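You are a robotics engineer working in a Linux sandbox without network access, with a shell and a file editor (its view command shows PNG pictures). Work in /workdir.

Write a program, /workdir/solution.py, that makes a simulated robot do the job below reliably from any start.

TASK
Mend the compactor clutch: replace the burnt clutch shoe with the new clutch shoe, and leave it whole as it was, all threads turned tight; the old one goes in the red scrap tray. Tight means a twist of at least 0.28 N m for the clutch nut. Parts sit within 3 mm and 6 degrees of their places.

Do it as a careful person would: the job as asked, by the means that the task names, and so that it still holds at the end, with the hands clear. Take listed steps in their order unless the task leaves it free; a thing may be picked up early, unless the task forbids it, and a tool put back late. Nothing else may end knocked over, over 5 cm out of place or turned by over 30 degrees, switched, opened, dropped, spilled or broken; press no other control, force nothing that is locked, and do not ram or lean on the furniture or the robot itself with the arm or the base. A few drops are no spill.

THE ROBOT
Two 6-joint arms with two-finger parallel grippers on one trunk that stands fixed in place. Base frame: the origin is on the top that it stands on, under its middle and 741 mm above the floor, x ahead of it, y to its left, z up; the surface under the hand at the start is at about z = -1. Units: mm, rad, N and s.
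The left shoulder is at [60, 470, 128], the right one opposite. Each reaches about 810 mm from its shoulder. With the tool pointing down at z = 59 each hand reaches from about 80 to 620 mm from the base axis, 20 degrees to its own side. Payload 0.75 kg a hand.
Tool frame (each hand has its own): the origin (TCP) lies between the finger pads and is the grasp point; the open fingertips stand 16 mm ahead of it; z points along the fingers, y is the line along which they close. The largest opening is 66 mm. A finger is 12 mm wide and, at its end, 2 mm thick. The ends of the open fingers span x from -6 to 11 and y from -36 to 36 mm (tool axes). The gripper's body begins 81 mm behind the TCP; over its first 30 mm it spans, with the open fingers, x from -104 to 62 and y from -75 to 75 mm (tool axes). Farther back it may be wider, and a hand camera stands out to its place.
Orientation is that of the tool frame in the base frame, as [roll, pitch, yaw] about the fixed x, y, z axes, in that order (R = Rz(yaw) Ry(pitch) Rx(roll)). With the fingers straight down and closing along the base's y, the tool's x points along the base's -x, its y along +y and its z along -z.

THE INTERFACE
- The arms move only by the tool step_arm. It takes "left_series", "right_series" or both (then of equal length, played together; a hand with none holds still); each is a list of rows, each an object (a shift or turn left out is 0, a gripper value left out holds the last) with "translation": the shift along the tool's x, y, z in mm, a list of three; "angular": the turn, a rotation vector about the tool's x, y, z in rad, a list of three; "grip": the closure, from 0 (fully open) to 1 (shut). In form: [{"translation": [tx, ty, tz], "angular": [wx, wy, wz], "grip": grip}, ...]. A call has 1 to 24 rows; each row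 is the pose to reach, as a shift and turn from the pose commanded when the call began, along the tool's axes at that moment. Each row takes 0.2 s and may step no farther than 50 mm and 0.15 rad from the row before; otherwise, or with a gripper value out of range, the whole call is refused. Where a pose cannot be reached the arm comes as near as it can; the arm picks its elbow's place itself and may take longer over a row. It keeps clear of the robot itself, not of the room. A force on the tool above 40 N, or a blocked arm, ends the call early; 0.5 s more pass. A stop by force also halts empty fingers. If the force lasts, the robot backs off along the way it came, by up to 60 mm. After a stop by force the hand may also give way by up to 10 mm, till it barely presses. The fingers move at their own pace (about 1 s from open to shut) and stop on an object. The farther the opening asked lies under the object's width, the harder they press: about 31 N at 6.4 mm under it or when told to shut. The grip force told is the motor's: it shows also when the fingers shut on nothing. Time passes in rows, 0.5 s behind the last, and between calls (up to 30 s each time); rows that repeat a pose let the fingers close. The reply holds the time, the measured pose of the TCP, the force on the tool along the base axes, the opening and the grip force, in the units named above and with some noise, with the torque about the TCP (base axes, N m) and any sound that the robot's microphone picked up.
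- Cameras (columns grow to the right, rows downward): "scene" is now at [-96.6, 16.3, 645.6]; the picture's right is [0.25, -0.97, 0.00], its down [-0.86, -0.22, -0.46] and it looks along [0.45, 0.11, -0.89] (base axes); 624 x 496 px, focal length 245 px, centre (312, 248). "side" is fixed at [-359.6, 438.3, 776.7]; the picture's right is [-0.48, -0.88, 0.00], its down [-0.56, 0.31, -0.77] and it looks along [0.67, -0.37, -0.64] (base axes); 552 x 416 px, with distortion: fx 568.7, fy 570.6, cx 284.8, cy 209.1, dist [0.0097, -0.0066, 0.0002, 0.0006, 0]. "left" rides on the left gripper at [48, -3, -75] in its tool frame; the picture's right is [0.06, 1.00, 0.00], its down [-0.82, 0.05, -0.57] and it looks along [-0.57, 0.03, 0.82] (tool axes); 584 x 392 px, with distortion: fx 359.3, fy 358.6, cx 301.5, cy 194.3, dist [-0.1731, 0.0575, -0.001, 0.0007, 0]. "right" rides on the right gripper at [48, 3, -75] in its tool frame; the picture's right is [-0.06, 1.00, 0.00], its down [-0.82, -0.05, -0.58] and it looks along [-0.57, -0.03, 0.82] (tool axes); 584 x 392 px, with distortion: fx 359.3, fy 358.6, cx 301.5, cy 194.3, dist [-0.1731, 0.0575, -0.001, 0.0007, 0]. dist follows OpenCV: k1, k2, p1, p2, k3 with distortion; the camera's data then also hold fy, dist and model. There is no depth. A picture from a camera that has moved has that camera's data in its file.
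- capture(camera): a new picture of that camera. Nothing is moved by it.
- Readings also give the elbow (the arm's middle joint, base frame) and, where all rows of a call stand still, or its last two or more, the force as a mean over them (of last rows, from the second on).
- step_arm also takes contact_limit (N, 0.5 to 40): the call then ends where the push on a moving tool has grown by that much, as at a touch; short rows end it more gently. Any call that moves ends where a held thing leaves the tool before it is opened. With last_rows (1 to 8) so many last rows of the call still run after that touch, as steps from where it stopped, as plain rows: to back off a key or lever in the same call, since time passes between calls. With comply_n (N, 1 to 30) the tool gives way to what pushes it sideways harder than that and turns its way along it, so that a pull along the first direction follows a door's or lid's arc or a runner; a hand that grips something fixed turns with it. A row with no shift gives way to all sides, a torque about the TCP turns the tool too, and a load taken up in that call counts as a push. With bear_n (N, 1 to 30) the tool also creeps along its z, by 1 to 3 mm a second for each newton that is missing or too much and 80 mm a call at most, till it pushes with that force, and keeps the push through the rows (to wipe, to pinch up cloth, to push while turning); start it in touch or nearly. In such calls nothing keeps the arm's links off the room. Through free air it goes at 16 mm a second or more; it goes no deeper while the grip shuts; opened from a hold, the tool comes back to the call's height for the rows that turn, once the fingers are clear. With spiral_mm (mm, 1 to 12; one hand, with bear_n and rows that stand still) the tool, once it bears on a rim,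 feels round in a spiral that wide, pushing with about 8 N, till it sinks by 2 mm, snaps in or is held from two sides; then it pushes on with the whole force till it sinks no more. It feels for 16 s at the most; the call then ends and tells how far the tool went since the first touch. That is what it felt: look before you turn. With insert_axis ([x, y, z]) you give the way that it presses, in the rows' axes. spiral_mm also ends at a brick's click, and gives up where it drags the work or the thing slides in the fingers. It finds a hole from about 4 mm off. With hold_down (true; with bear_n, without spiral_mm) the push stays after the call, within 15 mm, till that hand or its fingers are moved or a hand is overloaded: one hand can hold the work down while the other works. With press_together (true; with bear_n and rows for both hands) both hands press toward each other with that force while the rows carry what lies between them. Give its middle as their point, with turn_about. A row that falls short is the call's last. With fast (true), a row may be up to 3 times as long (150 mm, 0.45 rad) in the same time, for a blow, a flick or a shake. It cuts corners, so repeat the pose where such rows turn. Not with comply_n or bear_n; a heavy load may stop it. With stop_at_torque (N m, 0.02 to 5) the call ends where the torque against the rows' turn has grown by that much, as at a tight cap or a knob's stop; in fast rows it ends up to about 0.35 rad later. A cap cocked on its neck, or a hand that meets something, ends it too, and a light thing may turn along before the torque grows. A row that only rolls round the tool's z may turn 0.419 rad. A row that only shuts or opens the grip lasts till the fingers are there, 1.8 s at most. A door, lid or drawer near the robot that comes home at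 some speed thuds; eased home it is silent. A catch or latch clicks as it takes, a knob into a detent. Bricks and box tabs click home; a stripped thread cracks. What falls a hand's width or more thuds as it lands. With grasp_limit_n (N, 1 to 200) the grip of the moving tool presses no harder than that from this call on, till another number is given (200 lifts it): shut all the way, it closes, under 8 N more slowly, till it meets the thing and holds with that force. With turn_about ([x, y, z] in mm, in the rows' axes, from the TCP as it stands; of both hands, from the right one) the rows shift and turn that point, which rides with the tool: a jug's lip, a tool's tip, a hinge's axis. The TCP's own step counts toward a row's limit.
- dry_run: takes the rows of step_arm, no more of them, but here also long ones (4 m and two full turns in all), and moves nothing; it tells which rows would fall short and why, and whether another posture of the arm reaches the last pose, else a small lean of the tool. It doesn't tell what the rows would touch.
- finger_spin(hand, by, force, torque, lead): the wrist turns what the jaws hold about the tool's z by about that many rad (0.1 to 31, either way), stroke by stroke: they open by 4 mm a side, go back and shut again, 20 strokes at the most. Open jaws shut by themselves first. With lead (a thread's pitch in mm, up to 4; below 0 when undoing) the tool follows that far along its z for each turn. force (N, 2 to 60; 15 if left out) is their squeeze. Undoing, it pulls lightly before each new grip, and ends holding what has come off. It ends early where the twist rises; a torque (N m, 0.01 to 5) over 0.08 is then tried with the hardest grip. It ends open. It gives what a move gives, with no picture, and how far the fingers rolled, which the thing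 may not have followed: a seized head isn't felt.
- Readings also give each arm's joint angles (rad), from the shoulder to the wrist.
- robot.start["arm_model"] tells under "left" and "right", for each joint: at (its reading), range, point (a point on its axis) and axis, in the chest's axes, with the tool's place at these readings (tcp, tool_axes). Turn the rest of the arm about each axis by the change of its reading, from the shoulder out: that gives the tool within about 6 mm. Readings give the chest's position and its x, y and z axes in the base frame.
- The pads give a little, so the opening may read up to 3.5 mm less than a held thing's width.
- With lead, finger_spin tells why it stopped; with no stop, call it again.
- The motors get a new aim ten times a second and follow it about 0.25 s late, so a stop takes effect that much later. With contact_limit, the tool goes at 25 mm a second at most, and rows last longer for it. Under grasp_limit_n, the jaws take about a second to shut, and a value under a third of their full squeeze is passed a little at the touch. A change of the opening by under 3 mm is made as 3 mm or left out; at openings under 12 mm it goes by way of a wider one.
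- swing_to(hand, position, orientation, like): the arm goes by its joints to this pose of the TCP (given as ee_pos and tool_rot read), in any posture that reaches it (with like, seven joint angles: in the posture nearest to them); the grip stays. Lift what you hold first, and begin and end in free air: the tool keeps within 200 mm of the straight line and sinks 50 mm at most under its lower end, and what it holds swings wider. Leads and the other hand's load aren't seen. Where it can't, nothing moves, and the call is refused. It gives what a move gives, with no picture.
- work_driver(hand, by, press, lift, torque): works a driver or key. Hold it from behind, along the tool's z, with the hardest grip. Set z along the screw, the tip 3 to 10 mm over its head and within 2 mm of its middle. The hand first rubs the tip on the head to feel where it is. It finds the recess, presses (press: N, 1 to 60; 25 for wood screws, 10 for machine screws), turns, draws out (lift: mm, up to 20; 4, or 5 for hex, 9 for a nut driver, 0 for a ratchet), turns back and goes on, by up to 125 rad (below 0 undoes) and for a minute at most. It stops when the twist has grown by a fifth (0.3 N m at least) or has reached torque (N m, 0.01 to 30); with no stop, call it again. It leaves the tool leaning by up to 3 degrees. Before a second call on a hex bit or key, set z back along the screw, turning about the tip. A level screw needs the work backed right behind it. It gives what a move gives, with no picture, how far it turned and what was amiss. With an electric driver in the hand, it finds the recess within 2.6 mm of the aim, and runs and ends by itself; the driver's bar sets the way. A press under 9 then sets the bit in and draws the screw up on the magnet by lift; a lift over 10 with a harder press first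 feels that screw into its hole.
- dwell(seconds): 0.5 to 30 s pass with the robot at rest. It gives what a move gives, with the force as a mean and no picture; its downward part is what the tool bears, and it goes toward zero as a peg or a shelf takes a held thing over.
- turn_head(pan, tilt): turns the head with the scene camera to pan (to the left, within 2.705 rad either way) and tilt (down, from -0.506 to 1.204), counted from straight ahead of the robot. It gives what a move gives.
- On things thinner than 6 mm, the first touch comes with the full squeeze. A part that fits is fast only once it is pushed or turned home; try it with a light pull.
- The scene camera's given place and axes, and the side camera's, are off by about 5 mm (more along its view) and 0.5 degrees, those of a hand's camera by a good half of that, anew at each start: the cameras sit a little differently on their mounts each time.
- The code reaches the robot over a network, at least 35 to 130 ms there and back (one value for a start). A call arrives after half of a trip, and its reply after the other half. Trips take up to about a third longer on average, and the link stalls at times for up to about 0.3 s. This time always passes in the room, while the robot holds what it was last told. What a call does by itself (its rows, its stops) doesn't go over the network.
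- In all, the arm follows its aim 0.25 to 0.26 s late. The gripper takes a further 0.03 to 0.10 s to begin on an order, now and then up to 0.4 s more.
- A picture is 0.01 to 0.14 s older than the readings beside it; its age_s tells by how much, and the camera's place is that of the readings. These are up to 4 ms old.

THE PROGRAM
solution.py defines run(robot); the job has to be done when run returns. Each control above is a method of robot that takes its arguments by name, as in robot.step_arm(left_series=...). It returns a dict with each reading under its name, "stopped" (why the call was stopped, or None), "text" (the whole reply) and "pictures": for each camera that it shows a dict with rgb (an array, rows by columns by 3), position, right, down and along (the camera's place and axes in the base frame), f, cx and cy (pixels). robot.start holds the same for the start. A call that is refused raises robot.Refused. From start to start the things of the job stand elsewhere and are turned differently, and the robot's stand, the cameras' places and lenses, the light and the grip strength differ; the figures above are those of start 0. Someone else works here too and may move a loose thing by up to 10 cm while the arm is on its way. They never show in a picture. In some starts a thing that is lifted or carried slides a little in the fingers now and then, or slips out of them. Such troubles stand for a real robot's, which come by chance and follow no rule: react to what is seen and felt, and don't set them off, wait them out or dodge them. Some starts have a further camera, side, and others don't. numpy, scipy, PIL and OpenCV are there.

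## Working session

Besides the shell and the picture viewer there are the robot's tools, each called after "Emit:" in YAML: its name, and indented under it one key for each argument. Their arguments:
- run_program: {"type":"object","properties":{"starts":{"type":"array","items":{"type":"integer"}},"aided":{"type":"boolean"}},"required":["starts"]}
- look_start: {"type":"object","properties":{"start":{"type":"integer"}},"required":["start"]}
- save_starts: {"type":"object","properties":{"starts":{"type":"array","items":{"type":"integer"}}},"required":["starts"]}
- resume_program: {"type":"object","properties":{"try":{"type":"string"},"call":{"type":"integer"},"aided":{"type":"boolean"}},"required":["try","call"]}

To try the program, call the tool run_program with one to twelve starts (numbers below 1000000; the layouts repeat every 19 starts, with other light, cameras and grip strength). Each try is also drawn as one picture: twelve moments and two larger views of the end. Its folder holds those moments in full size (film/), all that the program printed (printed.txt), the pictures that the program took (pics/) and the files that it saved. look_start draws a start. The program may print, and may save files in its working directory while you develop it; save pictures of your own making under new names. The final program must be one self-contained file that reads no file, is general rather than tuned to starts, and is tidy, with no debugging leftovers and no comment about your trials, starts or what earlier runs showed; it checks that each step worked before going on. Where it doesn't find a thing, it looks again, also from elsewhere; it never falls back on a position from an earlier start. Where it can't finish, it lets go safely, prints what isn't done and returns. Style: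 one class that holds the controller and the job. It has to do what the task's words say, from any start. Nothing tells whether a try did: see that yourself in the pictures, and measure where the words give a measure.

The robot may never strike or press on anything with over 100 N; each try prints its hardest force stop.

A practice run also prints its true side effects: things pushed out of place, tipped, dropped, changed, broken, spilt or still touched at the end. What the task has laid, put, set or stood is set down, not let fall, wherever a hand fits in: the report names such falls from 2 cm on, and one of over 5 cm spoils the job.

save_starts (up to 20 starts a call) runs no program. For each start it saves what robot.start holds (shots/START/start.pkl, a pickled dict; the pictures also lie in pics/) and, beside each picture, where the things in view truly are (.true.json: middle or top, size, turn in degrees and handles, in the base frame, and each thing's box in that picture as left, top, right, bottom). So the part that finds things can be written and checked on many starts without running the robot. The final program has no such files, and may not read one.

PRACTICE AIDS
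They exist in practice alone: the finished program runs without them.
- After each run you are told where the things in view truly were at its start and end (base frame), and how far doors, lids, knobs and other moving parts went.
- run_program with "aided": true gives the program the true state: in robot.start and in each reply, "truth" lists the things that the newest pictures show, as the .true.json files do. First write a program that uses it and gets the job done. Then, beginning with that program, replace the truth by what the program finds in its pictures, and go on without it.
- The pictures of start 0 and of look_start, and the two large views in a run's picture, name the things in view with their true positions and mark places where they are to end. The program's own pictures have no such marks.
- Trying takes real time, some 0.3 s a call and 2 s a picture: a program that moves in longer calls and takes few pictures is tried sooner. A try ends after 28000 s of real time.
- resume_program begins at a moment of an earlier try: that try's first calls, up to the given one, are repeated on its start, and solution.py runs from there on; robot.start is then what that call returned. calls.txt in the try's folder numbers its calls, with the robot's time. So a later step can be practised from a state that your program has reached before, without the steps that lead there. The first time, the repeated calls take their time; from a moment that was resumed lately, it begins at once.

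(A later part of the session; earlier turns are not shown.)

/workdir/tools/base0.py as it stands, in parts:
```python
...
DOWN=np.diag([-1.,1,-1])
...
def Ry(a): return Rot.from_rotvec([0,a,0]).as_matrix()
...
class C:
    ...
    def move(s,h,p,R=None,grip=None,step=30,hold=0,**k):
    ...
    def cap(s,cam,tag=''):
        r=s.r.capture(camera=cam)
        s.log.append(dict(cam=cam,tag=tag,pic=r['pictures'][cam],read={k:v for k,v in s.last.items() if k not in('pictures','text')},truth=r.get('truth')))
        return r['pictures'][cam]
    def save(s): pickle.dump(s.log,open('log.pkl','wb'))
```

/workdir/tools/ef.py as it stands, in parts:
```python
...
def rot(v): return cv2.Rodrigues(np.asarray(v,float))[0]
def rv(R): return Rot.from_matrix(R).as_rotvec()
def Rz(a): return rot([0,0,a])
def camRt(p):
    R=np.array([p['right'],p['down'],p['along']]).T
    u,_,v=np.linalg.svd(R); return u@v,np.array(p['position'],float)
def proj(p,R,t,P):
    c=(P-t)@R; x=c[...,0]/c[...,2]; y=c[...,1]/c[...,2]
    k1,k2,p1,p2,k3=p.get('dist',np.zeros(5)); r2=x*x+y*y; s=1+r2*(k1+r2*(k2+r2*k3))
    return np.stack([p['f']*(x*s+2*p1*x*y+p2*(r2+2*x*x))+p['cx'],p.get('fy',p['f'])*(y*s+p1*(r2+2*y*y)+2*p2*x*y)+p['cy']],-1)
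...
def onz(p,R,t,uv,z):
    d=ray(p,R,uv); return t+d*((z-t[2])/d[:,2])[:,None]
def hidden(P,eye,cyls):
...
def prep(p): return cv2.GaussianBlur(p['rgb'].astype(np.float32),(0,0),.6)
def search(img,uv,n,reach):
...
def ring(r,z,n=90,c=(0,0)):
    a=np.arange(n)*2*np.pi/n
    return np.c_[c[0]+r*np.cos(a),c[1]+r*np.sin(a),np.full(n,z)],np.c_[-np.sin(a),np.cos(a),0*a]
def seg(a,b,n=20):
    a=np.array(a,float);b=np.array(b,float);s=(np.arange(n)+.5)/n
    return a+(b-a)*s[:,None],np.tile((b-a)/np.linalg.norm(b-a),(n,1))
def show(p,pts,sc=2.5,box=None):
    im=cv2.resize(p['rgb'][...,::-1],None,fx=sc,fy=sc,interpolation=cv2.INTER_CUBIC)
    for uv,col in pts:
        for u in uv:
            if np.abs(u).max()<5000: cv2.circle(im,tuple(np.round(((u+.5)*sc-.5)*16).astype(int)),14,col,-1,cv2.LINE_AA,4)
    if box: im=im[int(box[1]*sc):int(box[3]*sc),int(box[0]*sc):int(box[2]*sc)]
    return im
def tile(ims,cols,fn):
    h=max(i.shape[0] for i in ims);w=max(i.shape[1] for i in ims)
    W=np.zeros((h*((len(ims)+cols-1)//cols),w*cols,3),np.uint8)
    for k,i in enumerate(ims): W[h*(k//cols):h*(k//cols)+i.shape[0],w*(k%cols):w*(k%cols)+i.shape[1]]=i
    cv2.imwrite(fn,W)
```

View /workdir/view/a.png

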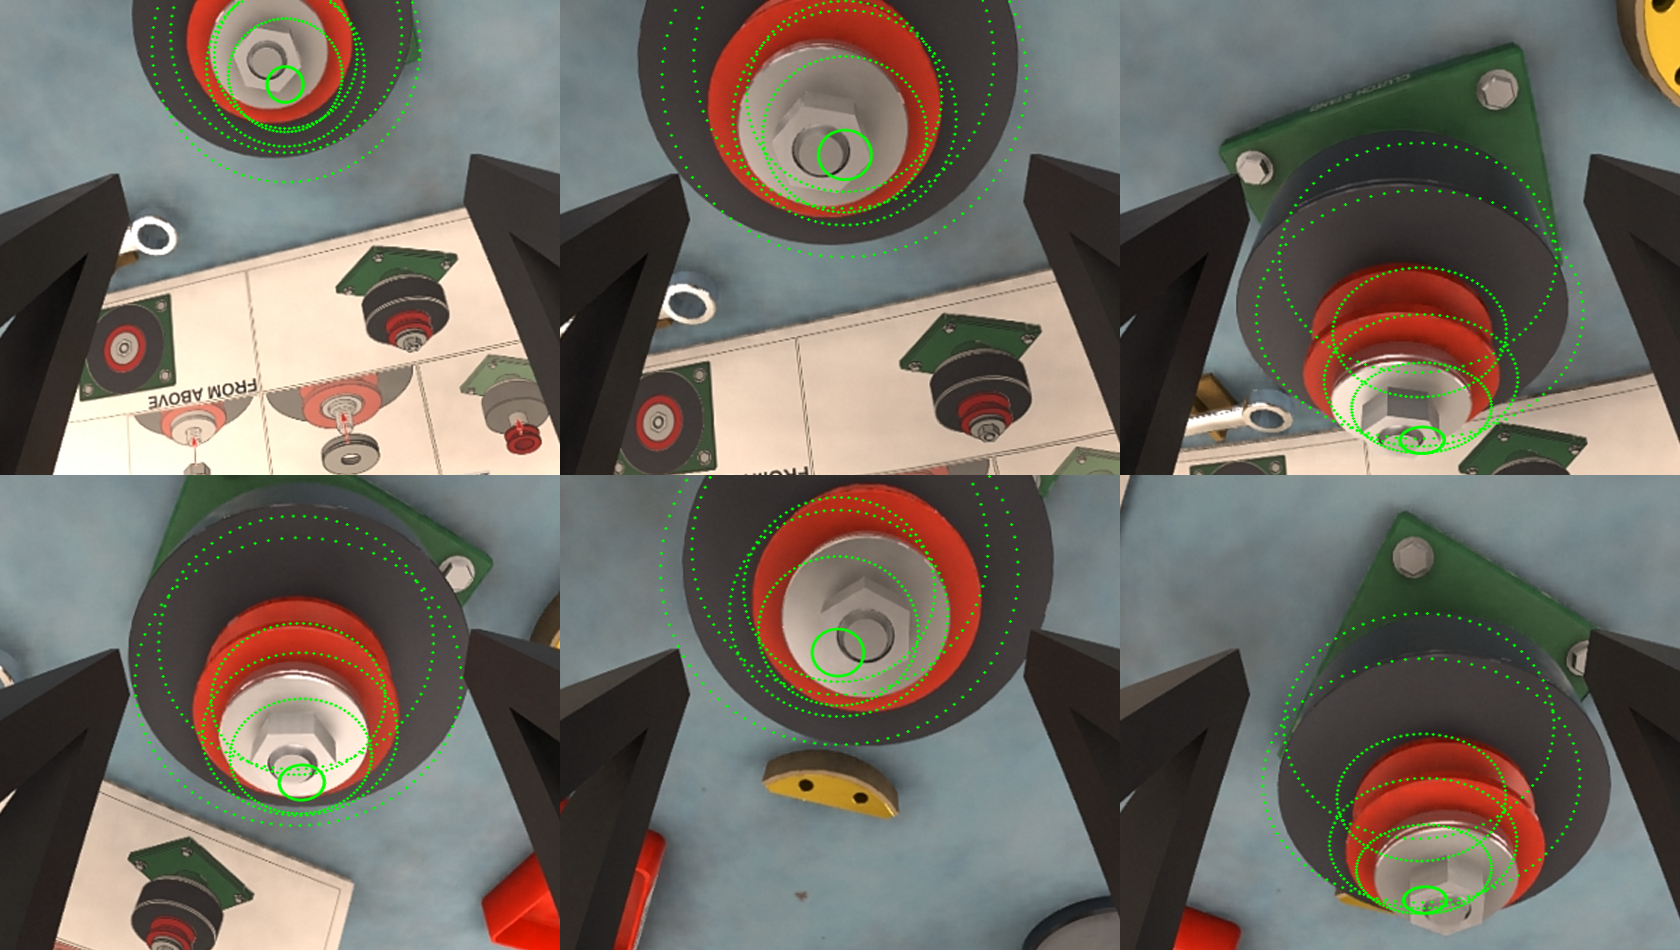

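```bash
cd /workdir; cat > tools/t2.py <<'EOF'
import sys; sys.path.insert(0,'tools')
from ef import *
L=pickle.load(open('runs/004_start1/log.pkl','rb'))[4:]
O=np.array([325,-87,-10.]); yaw=np.radians(-75)
G=dict(rd=54.5,zd=85,zd0=49,rs=29,zs=108,zs0=86,rw=20,zw=117,a=58,hp=10,b=47,rb=7.5,zb=11.5)
def model(g,eye,plate):
    out=[]
    def add(PT,vis=None): out.append((PT[0],PT[1],np.ones(len(PT[0]),bool) if vis is None else vis))
    def facing(PT): 
        P=PT[0]; return ((eye-P)[:,:2]*P[:,:2]).sum(1)
    x=ring(g['rd'],g['zd'],120); add(x,facing(x)<0)
    x=ring(g['rd'],g['zd0'],120); add(x,facing(x)>0)
    x=ring(g['rs'],g['zs']); add(x)
    x=ring(g['rs'],g['zs0']); add(x,facing(x)>0)
    x=ring(g['rw'],g['zw'],60); add(x,facing(x)<0)
    if plate:
        for k in range(4):
            Q=Rz(yaw+k*np.pi/2); a=g['a']
            n=Q@[1,0,0]; front=(eye-n*a)@n>0
            x=seg([a,-a+5,0 if front else g['hp']],[a,a-5,0 if front else g['hp']],30); add((x[0]@Q.T,x[1]@Q.T))
            x=ring(g['rb'],g['zb'],20,(g['b'],g['b'])); add((x[0]@Q.T,x[1]@Q.T))
    P,T,V=[np.concatenate(z) for z in zip(*out)]
    V&=~hidden(P,eye,[(0,0,g['rd'],g['zd0'],g['zd']),(0,0,g['rs'],g['zs0'],g['zs0']+2),(0,0,g['rs'],g['zs']-2,g['zs']),(0,0,g['rw'],g['zs'],g['zw']),(0,0,11,g['zw'],128)])
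    return P,T,V
fm=np.zeros((392,584),np.uint8)
cv2.fillPoly(fm,[np.array([[0,180],[188,116],[198,155],[125,392],[0,392]]),np.array([[584,140],[435,103],[425,147],[520,392],[584,392]])],1)
def match(p,R,t,g,reach,plate):
    P,T,V=model(g,t,plate); uv=proj(p,R,t,P); d=proj(p,R,t,P+.1*T)-uv; n=np.c_[-d[:,1],d[:,0]]/np.linalg.norm(d,axis=1)[:,None]
    V&=(uv[:,0]>4)&(uv[:,0]<580)&(uv[:,1]>4)&(uv[:,1]<388)
    V[V]&=fm[uv[V,1].astype(int),uv[V,0].astype(int)]==0
    i=np.where(V)[0]; off,st=search(p['img'],uv[i],n[i],reach); k=st>6
    return i[k],(uv[i]+n[i]*off[:,None])[k],n[i][k]
def upd(R,t,x): 
    Q=rot(x[:3]); c=np.array([0,0,100.]); return Q@R,Q@(t-c)+c+x[3:]
poses=[]
for e in L:
    p=e['pic'];p['img']=prep(p);R,t=camRt(p);t=t-O
    best=[]
    for dx in np.arange(-9,10,3):
        for dy in np.arange(-9,10,3):
            tt=t+[dx,dy,0]; i,m,n=match(p,R,tt,G,6,0); P=model(G,tt,0)[0]
            r=((proj(p,R,tt,P[i])-m)*n).sum(1); best.append((np.exp(-r**2/18).sum(),dx,dy))
    _,dx,dy=max(best); t=t+[dx,dy,0]
    for reach in(10,8,6,4,3):
        i,m,n=match(p,R,t,G,reach,0); P=model(G,t,0)[0][i]
        f=lambda x:np.r_[((proj(p,*upd(R,t,x),P)-m)*n).sum(1),x[:3]*[5,5,300]]
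        R,t=upd(R,t,least_squares(f,np.zeros(6),loss='cauchy',f_scale=reach/4,x_scale=[.01]*3+[1]*3).x)
    poses.append((R,t))
p=L[3]['pic'];R,t=poses[3]
print(onz(p,R,t,[[140+803/3.5,10+189/3.5],[140+196/3.5,10+384/3.5]],12)@Rz(yaw),onz(p,R,t,[[140+845/3.5,10+70/3.5],[140+108/3.5,10+325/3.5]],0)@Rz(yaw))
keys=[k for k in G if k!='rd']
for it,reach in enumerate((8,6,4,3,2,2)):
    M=[match(e['pic'],R,t,G,reach,1) for e,(R,t) in zip(L,poses)]
    def f(x):
        g=dict(G);g.update({k:G[k]+v for k,v in zip(keys,x)}); r=[x[:len(keys)]*.1,[(g['zs']-108)*10]]
        for j,(e,(R,t),(i,m,n)) in enumerate(zip(L,poses,M)):
            y=x[len(keys)+6*j:][:6]
            r+=[((proj(e['pic'],*upd(R,t,y),model(g,t,1)[0][i])-m)*n).sum(1),y[:3]*[5,5,30]]
        return np.concatenate(r)
    s=least_squares(f,np.zeros(len(keys)+6*len(L)),loss='cauchy',f_scale=reach/5,x_scale=[1]*len(keys)+([.01]*3+[1]*3)*len(L),max_nfev=6)
    G.update({k:G[k]+v for k,v in zip(keys,s.x)}); poses=[upd(R,t,s.x[len(keys)+6*j:][:6]) for j,(R,t) in enumerate(poses)]
    print({k:round(float(v),2) for k,v in G.items()},np.median(np.abs(s.fun)))
ims=[]
for j,(e,(R,t)) in enumerate(zip(L,poses)):
    p=e['pic'];R0,t0=camRt(p); tcp=np.array(e['read']['right_ee_pos'])
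    print(j,np.degrees(rv(R@R0.T)),t+O-t0,'tcp',R@R0.T@(tcp-t0)+t+O-tcp)
    P,T,V=model(G,t,1); ims.append(show(p,[(proj(p,R,t,P[V]),(0,255,0))],1.4,(100,0,500,340)))
tile([ims[i] for i in(0,1,3,5,10,12)],3,'view/a.png')
pickle.dump(poses,open('view/poses1.pkl','wb'))
EOF
time python3 tools/t2.py
```

```text
[[-52.42 -42.31  12.  ]
 [ 52.38 -41.99  12.  ]] [[-64.01 -54.93   0.  ]
 [ 67.7  -53.45   0.  ]]
{'rd': 54.5, 'zd': 85.51, 'zd0': 49.85, 'rs': 28.9, 'zs': 108.01, 'zs0': 87.34, 'rw': 19.78, 'zw': 117.27, 'a': 55.67, 'hp': 10.26, 'b': 47.06, 'rb': 8.23, 'zb': 11.34} 0.18840549475607504
{'rd': 54.5, 'zd': 85.56, 'zd0': 50.04, 'rs': 28.91, 'zs': 108.01, 'zs0': 87.29, 'rw': 19.78, 'zw': 117.24, 'a': 55.23, 'hp': 11.06, 'b': 47.1, 'rb': 8.52, 'zb': 11.16} 0.16202199455073835
{'rd': 54.5, 'zd': 85.63, 'zd0': 50.09, 'rs': 28.93, 'zs': 108.01, 'zs0': 87.03, 'rw': 19.8, 'zw': 117.21, 'a': 55.14, 'hp': 11.12, 'b': 47.07, 'rb': 8.5, 'zb': 11.41} 0.12685589700951905
{'rd': 54.5, 'zd': 85.65, 'zd0': 50.1, 'rs': 28.94, 'zs': 108.01, 'zs0': 86.99, 'rw': 19.8, 'zw': 117.19, 'a': 55.15, 'hp': 11.12, 'b': 47.06, 'rb': 8.49, 'zb': 11.49} 0.11248495918734372
{'rd': 54.5, 'zd': 85.65, 'zd0': 50.04, 'rs': 28.95, 'zs': 108.01, 'zs0': 86.94, 'rw': 19.8, 'zw': 117.18, 'a': 55.19, 'hp': 11.08, 'b': 47.09, 'rb': 8.47, 'zb': 11.58} 0.10506175735847668
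{'rd': 54.5, 'zd': 85.64, 'zd0': 50.01, 'rs': 28.94, 'zs': 108.01, 'zs0': 86.94, 'rw': 19.8, 'zw': 117.18, 'a': 55.21, 'hp': 10.98, 'b': 47.09, 'rb': 8.42, 'zb': 11.69} 0.1062071258111455
0 [-0.62 -4.27 -0.86] [-3.04  7.53 -7.74] tcp [ 2.34  6.01 -4.03]
1 [-0.59 -3.71 -0.04] [-3.75  6.16 -7.21] tcp [ 0.91  5.38 -4.03]
2 [-0.31 -3.59  0.33] [-2.95  5.69 -8.  ] tcp [ 1.63  5.57 -4.97]
3 [-0.02 -3.47 -0.23] [-3.09  6.14 -7.35] tcp [ 1.32  5.92 -4.41]
4 [-0.65 -3.75  3.16] [-2.6   5.2  -6.85] tcp [ 0.4   6.3  -4.92]
5 [-0.48 -3.8   0.07] [-2.1   8.41 -6.54] tcp [ 2.72  7.84 -4.42]
6 [-0.52 -3.67 -0.32] [-2.76  8.45 -6.06] tcp [ 2.12  7.58 -4.06]
7 [-0.27 -3.85  0.02] [-5.62  8.57 -5.16] tcp [-0.64  8.22 -5.22]
8 [-0.52 -3.89 -0.01] [-3.95  9.51 -3.96] tcp [ 1.11  8.83 -4.24]
9 [-0.74 -3.77  0.35] [-2.69  9.2  -3.42] tcp [ 1.92  8.25 -3.88]
10 [-0.07 -3.64  2.01] [-5.42  9.82 -2.77] tcp [-1.79  8.64 -4.78]
11 [-0.54 -3.69 -1.66] [-7.4   7.57 -2.73] tcp [-1.59  7.73 -4.97]
12 [-0.76 -3.76 -0.39] [-6.54  8.76 -1.76] tcp [-1.36  7.96 -4.19]
real	0m35.010s
user	0m38.739s
sys	0m0.144s
```

View /workdir/view/a.png

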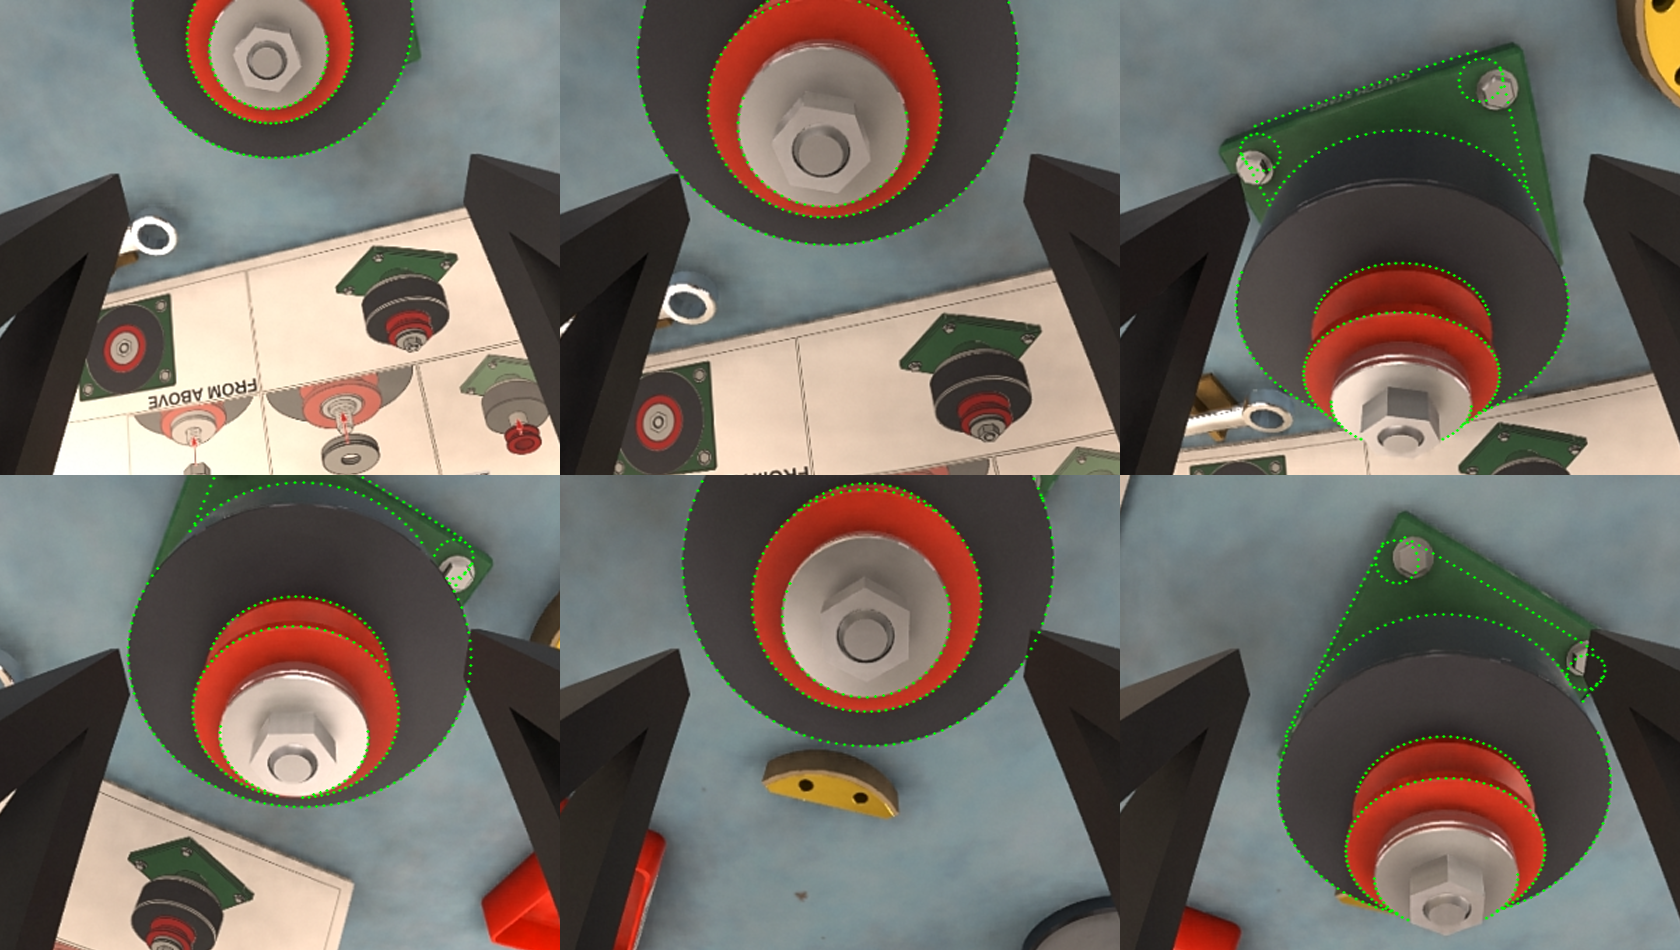

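```bash
cd /workdir; python3 - <<'EOF'
s=open('tools/t2.py').read()
s=s.replace("a=58,hp=10,b=47,rb=7.5,zb=11.5)","a=65,a2=55,hp=10,b=52.5,b2=42.5,rb=8,zb=11.5)")
s=s.replace("a=g['a']","a,a2,b,b2=(g['a'],g['a2'],g['b'],g['b2']) if k%2==0 else (g['a2'],g['a'],g['b2'],g['b'])")
s=s.replace("[a,-a+5,","[a,-a2+5,").replace("[a,a-5,","[a,a2-5,").replace("(g['b'],g['b'])","(b,b2)").replace("zd=85,zd0=49,rs=29,zs=108,zs0=86","zd=85.6,zd0=50,rs=29,zs=108,zs0=87")
open('tools/t2.py','w').write(s)
EOF
python3 tools/t2.py | tail -14
```

```text
{'rd': 54.5, 'zd': 85.9, 'zd0': 50.05, 'rs': 29.04, 'zs': 107.99, 'zs0': 90.38, 'rw': 19.83, 'zw': 117.22, 'a': 64.92, 'a2': 54.99, 'hp': 10.75, 'b': 52.05, 'b2': 42.02, 'rb': 7.95, 'zb': 13.42} 0.1020702920234693
0 [-0.66 -4.28 -1.37] [-3.06  8.06 -7.38] tcp [ 2.29  6.03 -3.65]
1 [-0.62 -3.82 -0.01] [-4.08  6.2  -7.06] tcp [ 0.72  5.42 -3.78]
2 [-0.35 -3.74 -0.55] [-3.28  7.05 -8.01] tcp [ 1.46  6.13 -4.84]
3 [-0.06 -3.68 -0.25] [-3.66  6.27 -7.58] tcp [ 1.    5.99 -4.45]
4 [-0.71 -3.81 -0.99] [-4.77  7.8  -6.68] tcp [ 0.64  6.27 -4.65]
5 [-0.33 -3.83 -0.54] [-2.82  8.6  -6.5 ] tcp [ 2.39  7.83 -4.26]
6 [-0.28 -3.77 -0.3 ] [-3.02  7.82 -6.34] tcp [ 1.96  7.27 -4.13]
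7 [-0.19 -3.87  0.  ] [-5.69  8.3  -4.93] tcp [-0.67  8.06 -4.92]
8 [-0.4  -3.88 -0.73] [-4.86  9.1  -3.93] tcp [ 0.75  8.55 -4.09]
9 [-0.58 -3.8  -0.39] [-4.09  8.69 -3.55] tcp [ 1.14  7.93 -3.86]
10 [-0.08 -3.56 -0.99] [-6.65  8.18 -2.6 ] tcp [-1.4   8.59 -4.52]
11 [-0.37 -3.57 -0.76] [-6.27  8.05 -2.79] tcp [-1.13  7.97 -4.89]
12 [-0.69 -3.56 -0.6 ] [-6.28  8.23 -1.92] tcp [-1.25  7.64 -4.21]
```

View /workdir/view/a.png

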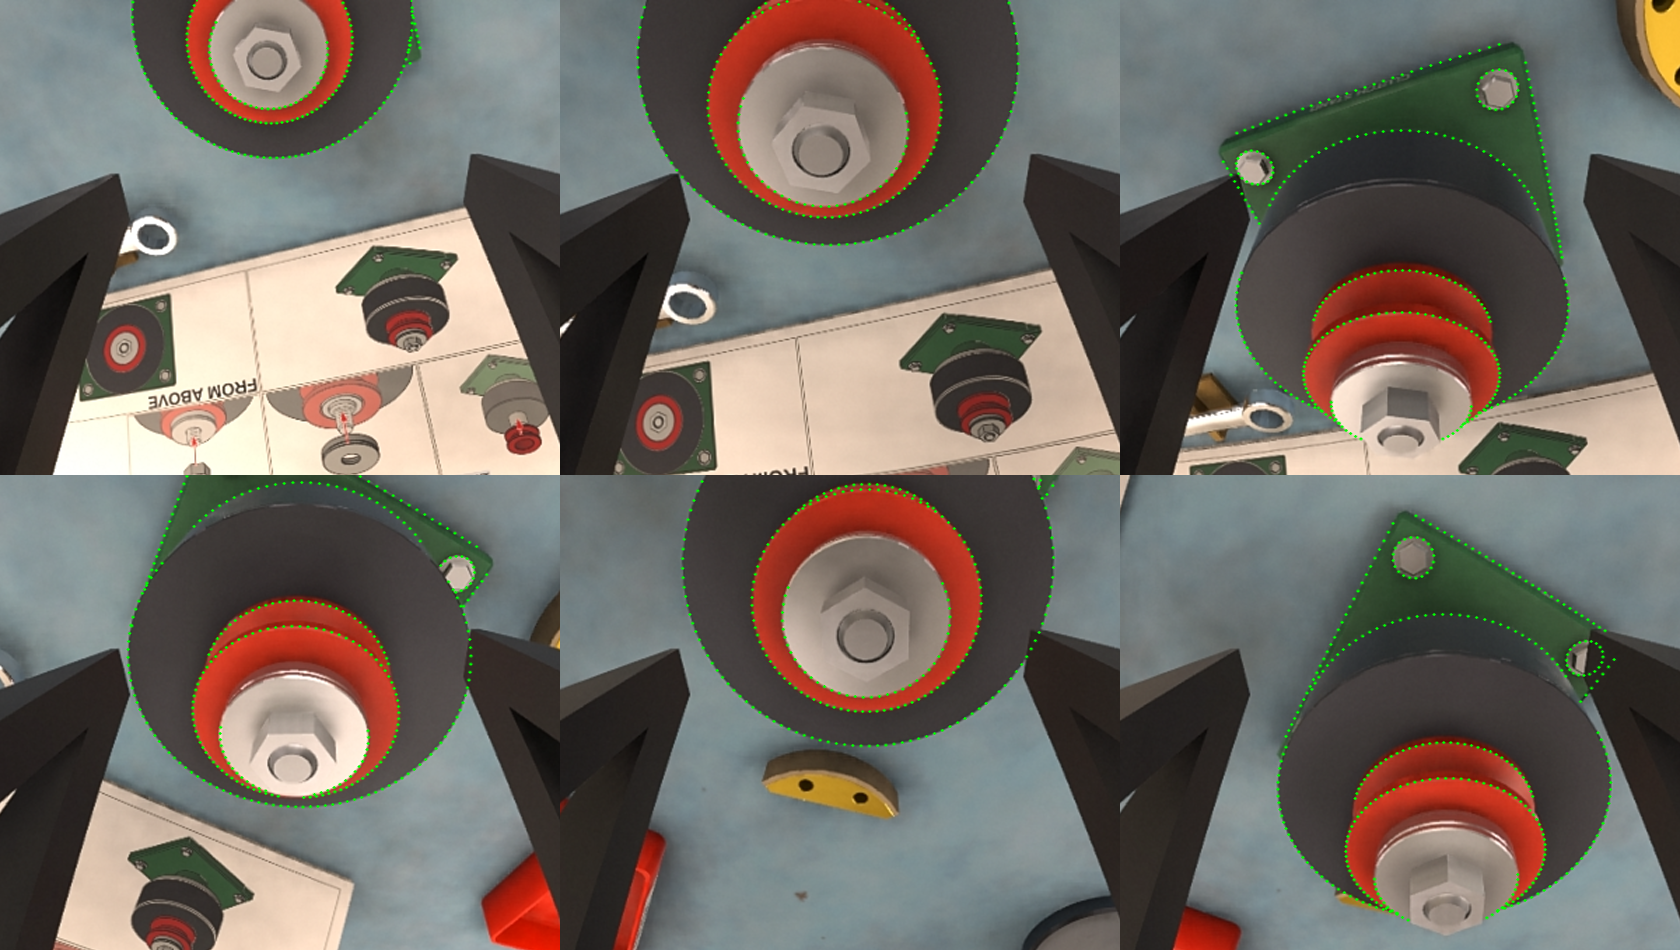

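```bash
cd /workdir
cat >> tools/base0.py <<'EOF'
class Kin:
    def __init__(s,side):
        s.sg=1 if side=='left' else -1
        s.base=np.array([60,470*s.sg,128.])
        z=np.array([0,0,-s.sg*1.]);y=np.array([0,1.,0])
        s.ax=np.array([z,y,y,z,y,z]); s.pt=s.base+np.array([[0,0,0],[0,0,0],[59.55,0,300],[59.55,0,500],[59.55,0,600],[59.55,0,800]])
    def fk(s,q):
        R=np.eye(3);t=np.zeros(3);P=[];A=[]
        for i in range(6):
            P.append(R@s.pt[i]+t);A.append(R@s.ax[i])
            Ri=Rot.from_rotvec(s.ax[i]*q[i]).as_matrix()
            t=R@(s.pt[i]-Ri@s.pt[i])+t;R=R@Ri
        return R@s.pt[5]+t,R,np.array(P),np.array(A)
    def ik(s,p,R,q):
        q=np.array(q,float)
        for i in range(40):
            p1,R1,P,A=s.fk(q); J=np.vstack([np.cross(A,p1-P).T,200*A.T]); e=np.r_[p-p1,200*rv(R@R1.T)]
            if np.linalg.norm(e)<1e-3: return q
            d=np.linalg.solve(J.T@J+1e-1*np.eye(6),J.T@e); q+=d/max(1,np.abs(d).max()/.3)
        return None
def qof(r,h): return np.delete(np.array(r[h+'_joint angles']),2)
EOF
cat > tools/e2.py <<'EOF'
def run(robot):
    c=C(robot)
    O=np.array(c.truth['clutch drum']['centre']); O[2]-=79
    h='right' if O[1]<0 else 'left'; o='left' if h=='right' else 'right'; K=Kin(h)
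    c.move(o,[300,-K.sg*400,300],DOWN)
    c.move(h,O+[-90,0,260],DOWN)
    V=O+[-85,0,150]
    c.move(h,V,DOWN)
    q=K.ik(V,DOWN,qof(c.last,h))
    for j in range(6):
        for sg in(1,-1):
            d=np.zeros(6);d[j]=sg*0.05
            c.move(h,*K.fk(q+d)[:2]); c.move(h,V,DOWN,step=8); c.cap(h,f'j{j}{sg}'); c.log[-1]['cmd']=c.cmd[h]
    for g in (0.2,0.4,0.6,0.8,1,0):
        c.move(h,V,DOWN,grip=g,hold=6); c.cap(h,'grip')
    rng=np.random.default_rng(1); n=0
    c.move(h,V+[0,0,40],DOWN)
    while n<36:
        yaw=rng.uniform(-1.3,1.3)-K.sg*.5
        R=Rot.from_rotvec(np.r_[rng.uniform(-.25,.25,2),0]).as_matrix()@Rz(yaw)@DOWN
        look=R@Ry(rng.uniform(0,.2))@[-.57,0,.82]
        p=O+[0,0,60]-look*rng.uniform(190,330)-R@[48,0,-75]
        qq=K.ik(p,R,q)
        if qq is None or p[2]-O[2]<165 or p[0]>O[0]+60 or p[0]<130 or qq[2]<.5 or qq[4]>2.1 or abs(qq[5])>2.6: continue
        r=c.move(h,p,R); c.cap(h,'rand'); c.log[-1]['cmd']=c.cmd[h]; n+=1
    c.save()
EOF
cat tools/base0.py tools/e2.py > solution.py
```

```text
(no output)
```

Emit:
run_program:
  starts: [1,18,13]
  aided: true

```text
start 1: the program ran to its end; ended at 117 s after 124 calls; force stops 0; side effects: none; picture: runs/005_start1/film.png
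truly, at the start (base frame, mm): clutch shoe middle [252.0, 15.0, 0.0], turned -62.0 degrees; clutch drum middle [325.0, -87.0, 69.0], turned -75.0 degrees; belt sheave middle [325.0, -87.0, 87.0], turned -75.0 degrees; cup washer middle [325.0, -87.0, 103.0], turned -75.0 degrees; clutch nut middle [325.0, -87.0, 112.0], turned -75.0 degrees; red scrap tray top [325.0, 224.0, -6.0], turned -71.0 degrees; scrap tray middle [325.0, 224.0, 8.0], turned -71.0 degrees; leaflet middle [591.0, -103.0, 123.0], turned -77.0 degrees; spanner middle [485.0, -277.0, 9.0], turned -75.0 degrees
truly, at the end (base frame, mm): clutch shoe middle [252.0, 15.0, 0.0], turned -62.0 degrees; clutch drum middle [325.0, -87.0, 69.0], turned -75.0 degrees; belt sheave middle [325.0, -87.0, 87.0], turned -75.0 degrees; cup washer middle [325.0, -87.0, 103.0], turned -75.0 degrees; clutch nut middle [325.0, -87.0, 112.0], turned -75.0 degrees; red scrap tray top [325.0, 224.0, -6.0], turned -71.0 degrees; spanner middle [485.0, -277.0, 9.0], turned -75.0 degrees; leaflet middle [591.0, -103.0, 123.0], turned -77.0 degrees; scrap tray middle [325.0, 224.0, 8.0], turned -71.0 degrees
8, 0.4, 0.1] T [-0.01, 0.0, 0.0] gap 65.9 0.1 
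82.5 move r at [228.  -39.7 216.7] err [ 1.79 -0.46  0.55] [-0.25 -0.36  0.2 ] F [-1.6, -3.7, -0.9] T [0.03, 0.01, 0.05] gap 65.9 0.2 
83.8 move r at [257.8 -44.3 189.5] err [-0.75  3.1  -6.31] [-1.1  -0.03  0.32] F [0.9, 1.8, 0.4] T [-0.01, -0.01, 0.01] gap 65.9 0.1 
86.4 move r at [ 281.  -161.6  184.3] err [ 0.45  2.63 -2.75] [-0.26 -0.1  -0.21] F [1.1, 1.3, -0.7] T [0.03, -0.04, -0.02] gap 65.9 0.0 
88.2 move r at [233.5 -78.3 162.3] err [-0.54 -2.9   0.44] [ 0.31 -0.04  0.26] F [-0.9, -2.5, -1.4] T [-0.01, 0.05, 0.02] gap 65.9 0.2 
89.8 move r at [287.8 -96.3 258.8] err [-1.77 -0.35 -0.2 ] [-0.04 -0.47 -0.18] F [-1.9, -3.1, -1.9] T [-0.02, -0.05, 0.0] gap 65.9 0.1 
92.2 move r at [ 331.1 -155.3  201.5] err [ 0.24  3.4  -3.99] [-0.31  0.64 -0.32] F [1.9, 2.2, 0.5] T [0.01, 0.02, -0.03] gap 65.9 0.1 
95.7 move r at [228.  -34.7 179.2] err [ 0.99 -2.07 -0.57] [-0.24 -0.14  0.31] F [-1.0, -2.4, -0.2] T [0.04, 0.03, 0.01] gap 65.9 0.2 
99.3 move r at [ 319.5 -125.2  165.7] err [-3.38  0.75  0.23] [-0.08  0.09 -0.37] F [-1.8, -2.1, -1.2] T [0.05, -0.04, -0.05] gap 65.9 0.0 
100.7 move r at [ 319.9 -120.5  158.7] err [ 1.04  0.4  -5.66] [-0.58  0.34 -0.85] F [1.7, 3.5, 0.6] T [0.0, 0.03, 0.0] gap 65.9 0.0 
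102.4 move r at [ 264.2 -161.2  238.6] err [ 1.12 -0.67 -7.41] [-1.06  0.27  0.21] F [-0.7, -0.2, -1.3] T [0.0, 0.0, 0.01] gap 65.9 0.0 
104.6 move r at [ 265.8 -137.7  204. ] err [-0.06  1.85 -1.31] [-0.48  0.15  0.64] F [0.5, 2.0, 1.2] T [-0.04, 0.0, 0.0] gap 65.9 0.0 
106.0 move r at [246.  -77.8 274.5] err [ 2.01 -1.55  0.05] [ 0.1  -0.49  0.21] F [-2.0, -3.4, -1.4] T [0.0, 0.03, 0.01] gap 65.9 0.1 
108.7 move r at [ 305.4 -143.2  187.1] err [-0.14  3.38 -3.72] [-0.6   0.47 -0.06] F [0.9, 2.4, 0.5] T [0.0, 0.04, -0.06] gap 65.9 0.1 
110.5 move r at [286.8 -78.3 186.7] err [ 0.82 -2.72  0.26] [ 0.08 -0.04  0.16] F [-1.2, -3.0, -0.6] T [0.06, 0.03, 0.01] gap 65.9 0.0 
112.3 move r at [ 240.4 -127.2  206.8] err [ 3.61  0.83 -2.34] [-0.53  0.13 -0.07] F [1.4, 2.1, 1.2] T [-0.06, -0.01, 0.0] gap 65.9 0.0 
113.9 move r at [ 256.9 -109.8  161. ] err [ 1.8  -3.87  0.85] [ 0.21 -0.35 -0.62] F [-1.0, -3.0, -1.4] T [0.03, -0.02, 0.0] gap 65.9 0.0 
115.3 move r at [ 275.8 -135.5  261.9] err [-2.64 -0.47  0.7 ] [-0.14 -0.29 -0.54] F [-1.0, -2.2, -1.6] T [-0.03, 0.01, 0.0] gap 65.9 0.1 
117.0 move r at [ 291.6 -137.4  168.8] err [ 2.34  0.6  -3.07] [-0.4   0.37 -0.73] F [2.0, 2.0, 0.3] T [0.02, 0.05, 0.0] gap 65.9 0.0

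start 18: the program ran to its end; ended at 116 s after 124 calls; force stops 0; side effects: none; picture: runs/005_start18/film.png
truly, at the start (base frame, mm): clutch shoe middle [94.0, -22.0, 5.0], turned 29.0 degrees; clutch drum middle [252.0, 72.0, 74.0], turned -78.0 degrees; belt sheave middle [252.0, 72.0, 92.0], turned -78.0 degrees; cup washer middle [252.0, 72.0, 108.0], turned -78.0 degrees; clutch nut middle [252.0, 72.0, 120.0], turned -136.0 degrees; red scrap tray top [268.0, 382.0, -1.0], turned -74.0 degrees; scrap tray middle [268.0, 382.0, 12.0], turned -74.0 degrees; leaflet middle [529.0, 213.0, 127.0], turned -81.0 degrees
truly, at the end (base frame, mm): clutch shoe middle [94.0, -22.0, 5.0], turned 29.0 degrees; clutch drum middle [252.0, 72.0, 74.0], turned -78.0 degrees; belt sheave middle [252.0, 72.0, 92.0], turned -78.0 degrees; cup washer middle [252.0, 72.0, 108.0], turned -78.0 degrees; clutch nut middle [252.0, 72.0, 120.0], turned -136.0 degrees; red scrap tray top [268.0, 382.0, -1.0], turned -74.0 degrees; scrap tray middle [268.0, 382.0, 12.0], turned -74.0 degrees; spanner middle [401.0, -127.0, 14.0], turned -78.0 degrees; leaflet middle [529.0, 213.0, 127.0], turned -81.0 degrees
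-8.95] [1.83 0.12 0.85] F [1.0, -2.3, 0.5] T [0.01, -0.02, -0.02] gap 66.1 0.1 
77.5 move l at [200.1 178.  208.9] err [ 2.12 -1.47 -4.78] [ 1.31 -0.69  0.11] F [-0.2, -2.0, 0.3] T [0.02, -0.01, -0.01] gap 66.1 0.1 
78.8 move l at [239.1 151.  196.8] err [ 0.09  2.4  -3.83] [ 1.   -0.34  0.02] F [-0.7, 1.0, -0.1] T [-0.02, 0.02, 0.04] gap 66.1 0.0 
81.4 move l at [194.4  71.7 200.6] err [ 3.25  2.86 -6.09] [ 1.  -0.6  0. ] F [-0.6, 3.6, -1.1] T [-0.02, -0.05, 0.02] gap 66.1 0.0 
83.2 move l at [254.6 132.2 244.5] err [  1.42  -1.61 -13.46] [2.22 0.13 0.42] F [0.5, 0.0, -0.2] T [0.0, -0.06, 0.04] gap 66.1 0.0 
85.6 move l at [219.2  54.7 216.2] err [ 1.77  2.61 -5.42] [ 1.28 -0.23 -0.17] F [-1.5, 3.4, -0.6] T [0.06, 0.05, -0.04] gap 66.1 0.2 
89.0 move l at [233.5 166.2 190. ] err [-0.82 -1.54 -6.14] [ 1.3  -0.08  0.46] F [0.1, -1.8, 0.6] T [0.04, 0.04, 0.02] gap 66.1 0.0 
92.6 move l at [216.1  75.8 164.3] err [ 0.73  4.95 -6.94] [ 1.57 -0.62 -0.74] F [-0.5, 1.7, -1.3] T [0.05, 0.01, -0.06] gap 66.1 0.1 
94.1 move l at [212.9  56.1 158.7] err [ 2.57  4.57 -6.34] [ 0.94 -0.35 -0.13] F [-1.0, 2.5, 0.1] T [0.0, 0.02, -0.01] gap 66.1 0.1 
97.1 move l at [214.4  85.4 219.3] err [ 1.99  2.63 -5.09] [ 1.03 -0.48  0.5 ] F [-1.1, 2.7, -1.4] T [0.0, -0.03, -0.02] gap 66.1 0.1 
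98.5 move l at [229.5 187.8 255.6] err [ 1.99 -2.52 -5.45] [ 1.53 -0.4   0.37] F [1.3, -1.1, 0.9] T [0.06, -0.02, 0.0] gap 66.1 0.1 
101.2 move l at [189.5  72.4 188.8] err [ 1.82  3.6  -6.24] [ 1.44 -0.43 -0.31] F [0.5, 2.2, -1.3] T [0.02, 0.01, -0.04] gap 66.1 0.1 
102.9 move l at [212.8 123.7 173.7] err [ 0.22 -0.87 -7.6 ] [ 1.6  -0.26  0.24] F [0.2, -1.5, 0.3] T [0.02, -0.02, 0.0] gap 66.1 0.0 
104.7 move l at [195.7  87.  225.3] err [ 0.95  1.14 -6.67] [ 0.94 -0.37  0.61] F [-2.0, 2.7, -0.6] T [0.0, -0.02, 0.05] gap 66.1 0.1 
106.1 move l at [192.1 121.5 152.9] err [ 0.27 -1.13 -7.9 ] [ 1.83 -0.34 -0.64] F [0.8, -1.8, 0.7] T [0.01, 0.0, -0.06] gap 66.1 0.0 
107.5 move l at [189.9 118.1 254.4] err [-0.39  2.42 -8.84] [ 1.18 -0.96 -0.9 ] F [-1.3, 1.4, -0.8] T [0.0, 0.0, -0.04] gap 66.1 0.2 
109.1 move l at [191.4  65.7 170.5] err [ 2.33  5.23 -5.48] [ 1.27 -0.23 -0.11] F [-0.4, 2.4, -1.6] T [0.03, 0.04, -0.05] gap 66.1 0.1 
112.5 move l at [255.6  99.8 223.5] err [-2.04 -0.53 -4.71] [ 1.1  -0.47  0.13] F [-0.9, 2.3, -0.3] T [-0.04, 0.01, 0.01] gap 66.1 0.1 
115.5 move l at [156.6 124.7 190.5] err [ 1.95  0.94 -8.16] [ 1.69 -0.25 -0.15] F [1.0, -2.9, -0.1] T [0.04, 0.04, 0.01] gap 66.1 0.0

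start 13: the program ran to its end; ended at 120 s after 124 calls; force stops 0; side effects: none; picture: runs/005_start13/film.png
truly, at the start (base frame, mm): clutch shoe middle [98.0, -293.0, 3.0], turned -113.0 degrees; clutch drum middle [309.0, -154.0, 72.0], turned -92.0 degrees; belt sheave middle [309.0, -154.0, 90.0], turned -92.0 degrees; cup washer middle [309.0, -154.0, 106.0], turned -92.0 degrees; clutch nut middle [309.0, -154.0, 115.0], turned -92.0 degrees; red scrap tray top [398.0, 144.0, -3.0], turned -88.0 degrees; spanner middle [408.0, -382.0, 12.0], turned -91.0 degrees; leaflet middle [598.0, -102.0, 126.0], turned -89.0 degrees; scrap tray middle [398.0, 144.0, 11.0], turned -88.0 degrees
truly, at the end (base frame, mm): clutch shoe middle [98.0, -293.0, 3.0], turned -113.0 degrees; clutch drum middle [309.0, -154.0, 72.0], turned -92.0 degrees; belt sheave middle [309.0, -154.0, 90.0], turned -92.0 degrees; cup washer middle [309.0, -154.0, 106.0], turned -92.0 degrees; clutch nut middle [309.0, -154.0, 115.0], turned -92.0 degrees; red scrap tray top [398.0, 144.0, -3.0], turned -88.0 degrees; spanner middle [408.0, -382.0, 12.0], turned -91.0 degrees; leaflet middle [598.0, -102.0, 126.0], turned -89.0 degrees; scrap tray middle [398.0, 144.0, 11.0], turned -88.0 degrees
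gap 65.9 0.0 
84.0 move r at [ 227.  -151.1  233.9] err [ 1.19 -3.77 -3.27] [-1.07 -0.52  0.13] F [-0.9, -2.2, -1.9] T [-0.03, -0.02, 0.0] gap 65.9 0.0 
85.8 move r at [ 289.4 -217.8  249.6] err [ 1.16  1.59 -6.61] [-1.06 -0.3  -0.11] F [1.6, 1.4, 1.0] T [-0.03, -0.04, -0.02] gap 65.9 0.0 
87.9 move r at [ 251.4 -161.1  176.5] err [ 2.31 -0.72  0.9 ] [-0.25 -0.24  0.33] F [-0.8, 0.4, 0.4] T [-0.03, 0.03, 0.03] gap 65.9 0.0 
89.2 move r at [ 212.1 -109.3  214.3] err [ 1.89 -3.06 -4.85] [-0.65 -0.37  0.14] F [-0.1, -2.6, -0.5] T [-0.03, 0.0, 0.0] gap 65.9 0.3 
90.5 move r at [ 243.3 -113.8  191.1] err [ 0.75  0.6  -7.71] [-1.81 -0.32  0.62] F [1.2, 3.1, -0.3] T [-0.03, -0.02, 0.0] gap 65.9 0.1 
93.2 move r at [ 266.6 -230.7  185.7] err [ 2.05  0.53 -4.35] [-0.96 -0.18 -0.22] F [1.4, 1.2, 0.9] T [0.0, -0.02, -0.02] gap 65.9 0.1 
95.1 move r at [ 219.  -147.2  162.7] err [ 0.96 -4.8  -2.16] [-0.63 -0.32  0.44] F [-0.7, -1.0, -0.8] T [0.02, 0.04, 0.04] gap 65.9 0.1 
96.6 move r at [ 270.8 -164.9  259. ] err [-2.77 -1.95 -3.  ] [-1.09 -1.   -0.11] F [-1.3, -1.2, -1.2] T [-0.01, -0.04, -0.04] gap 65.9 0.0 
99.1 move r at [ 316.2 -224.   203.7] err [ 1.34  1.7  -4.79] [-0.9   0.26 -0.41] F [1.7, 0.3, 0.5] T [-0.01, 0.02, -0.01] gap 65.9 0.1 
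102.6 move r at [ 212.7 -104.4  178.6] err [ 1.69 -4.77 -4.17] [-0.95 -0.48  0.14] F [-1.0, -2.2, -0.8] T [0.03, 0.01, 0.03] gap 65.9 0.1 
106.3 move r at [ 304.5 -194.5  167.1] err [-2.38 -1.55 -1.37] [-0.53 -0.36 -0.23] F [-1.5, -2.0, -1.4] T [0.01, -0.02, -0.02] gap 65.9 0.0 
107.8 move r at [ 305.  -188.3  163. ] err [ 2.14 -0.4  -4.36] [-0.96  0.12 -0.78] F [1.9, 2.2, 0.3] T [0.04, 0.01, -0.02] gap 65.9 0.1 
109.5 move r at [ 248.6 -228.8  240.4] err [ 1.52 -1.27 -8.61] [-1.45  0.02  0.32] F [0.1, 0.0, -1.2] T [0.01, -0.04, 0.01] gap 65.9 0.1 
111.7 move r at [ 250.1 -205.5  204.3] err [ 0.24  1.05 -4.01] [-1.17 -0.19  1.05] F [1.4, 1.6, -0.9] T [-0.05, -0.03, 0.07] gap 65.9 0.1 
113.2 move r at [ 229.5 -145.2  274. ] err [ 1.51 -1.95 -3.45] [-0.69 -0.95  0.2 ] F [-1.0, -1.7, -2.2] T [-0.04, -0.04, 0.04] gap 65.9 0.2 
116.1 move r at [ 290.4 -211.7  189.3] err [ 0.86  1.88 -4.52] [-1.1   0.19 -0.07] F [1.4, 2.1, 0.2] T [0.02, 0.05, 0.01] gap 65.9 0.1 
118.1 move r at [ 271.7 -144.9  186.6] err [ 1.72 -2.32 -2.84] [-0.57 -0.4   0.36] F [-1.5, -3.1, -0.9] T [0.06, 0.0, 0.0] gap 65.9 0.1 
120.0 move r at [ 222.  -194.6  208.5] err [ 1.21  0.43 -3.64] [-1.05 -0.38  0.33] F [1.1, 1.8, 0.4] T [-0.01, -0.01, 0.01] gap 65.9 0.0
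```

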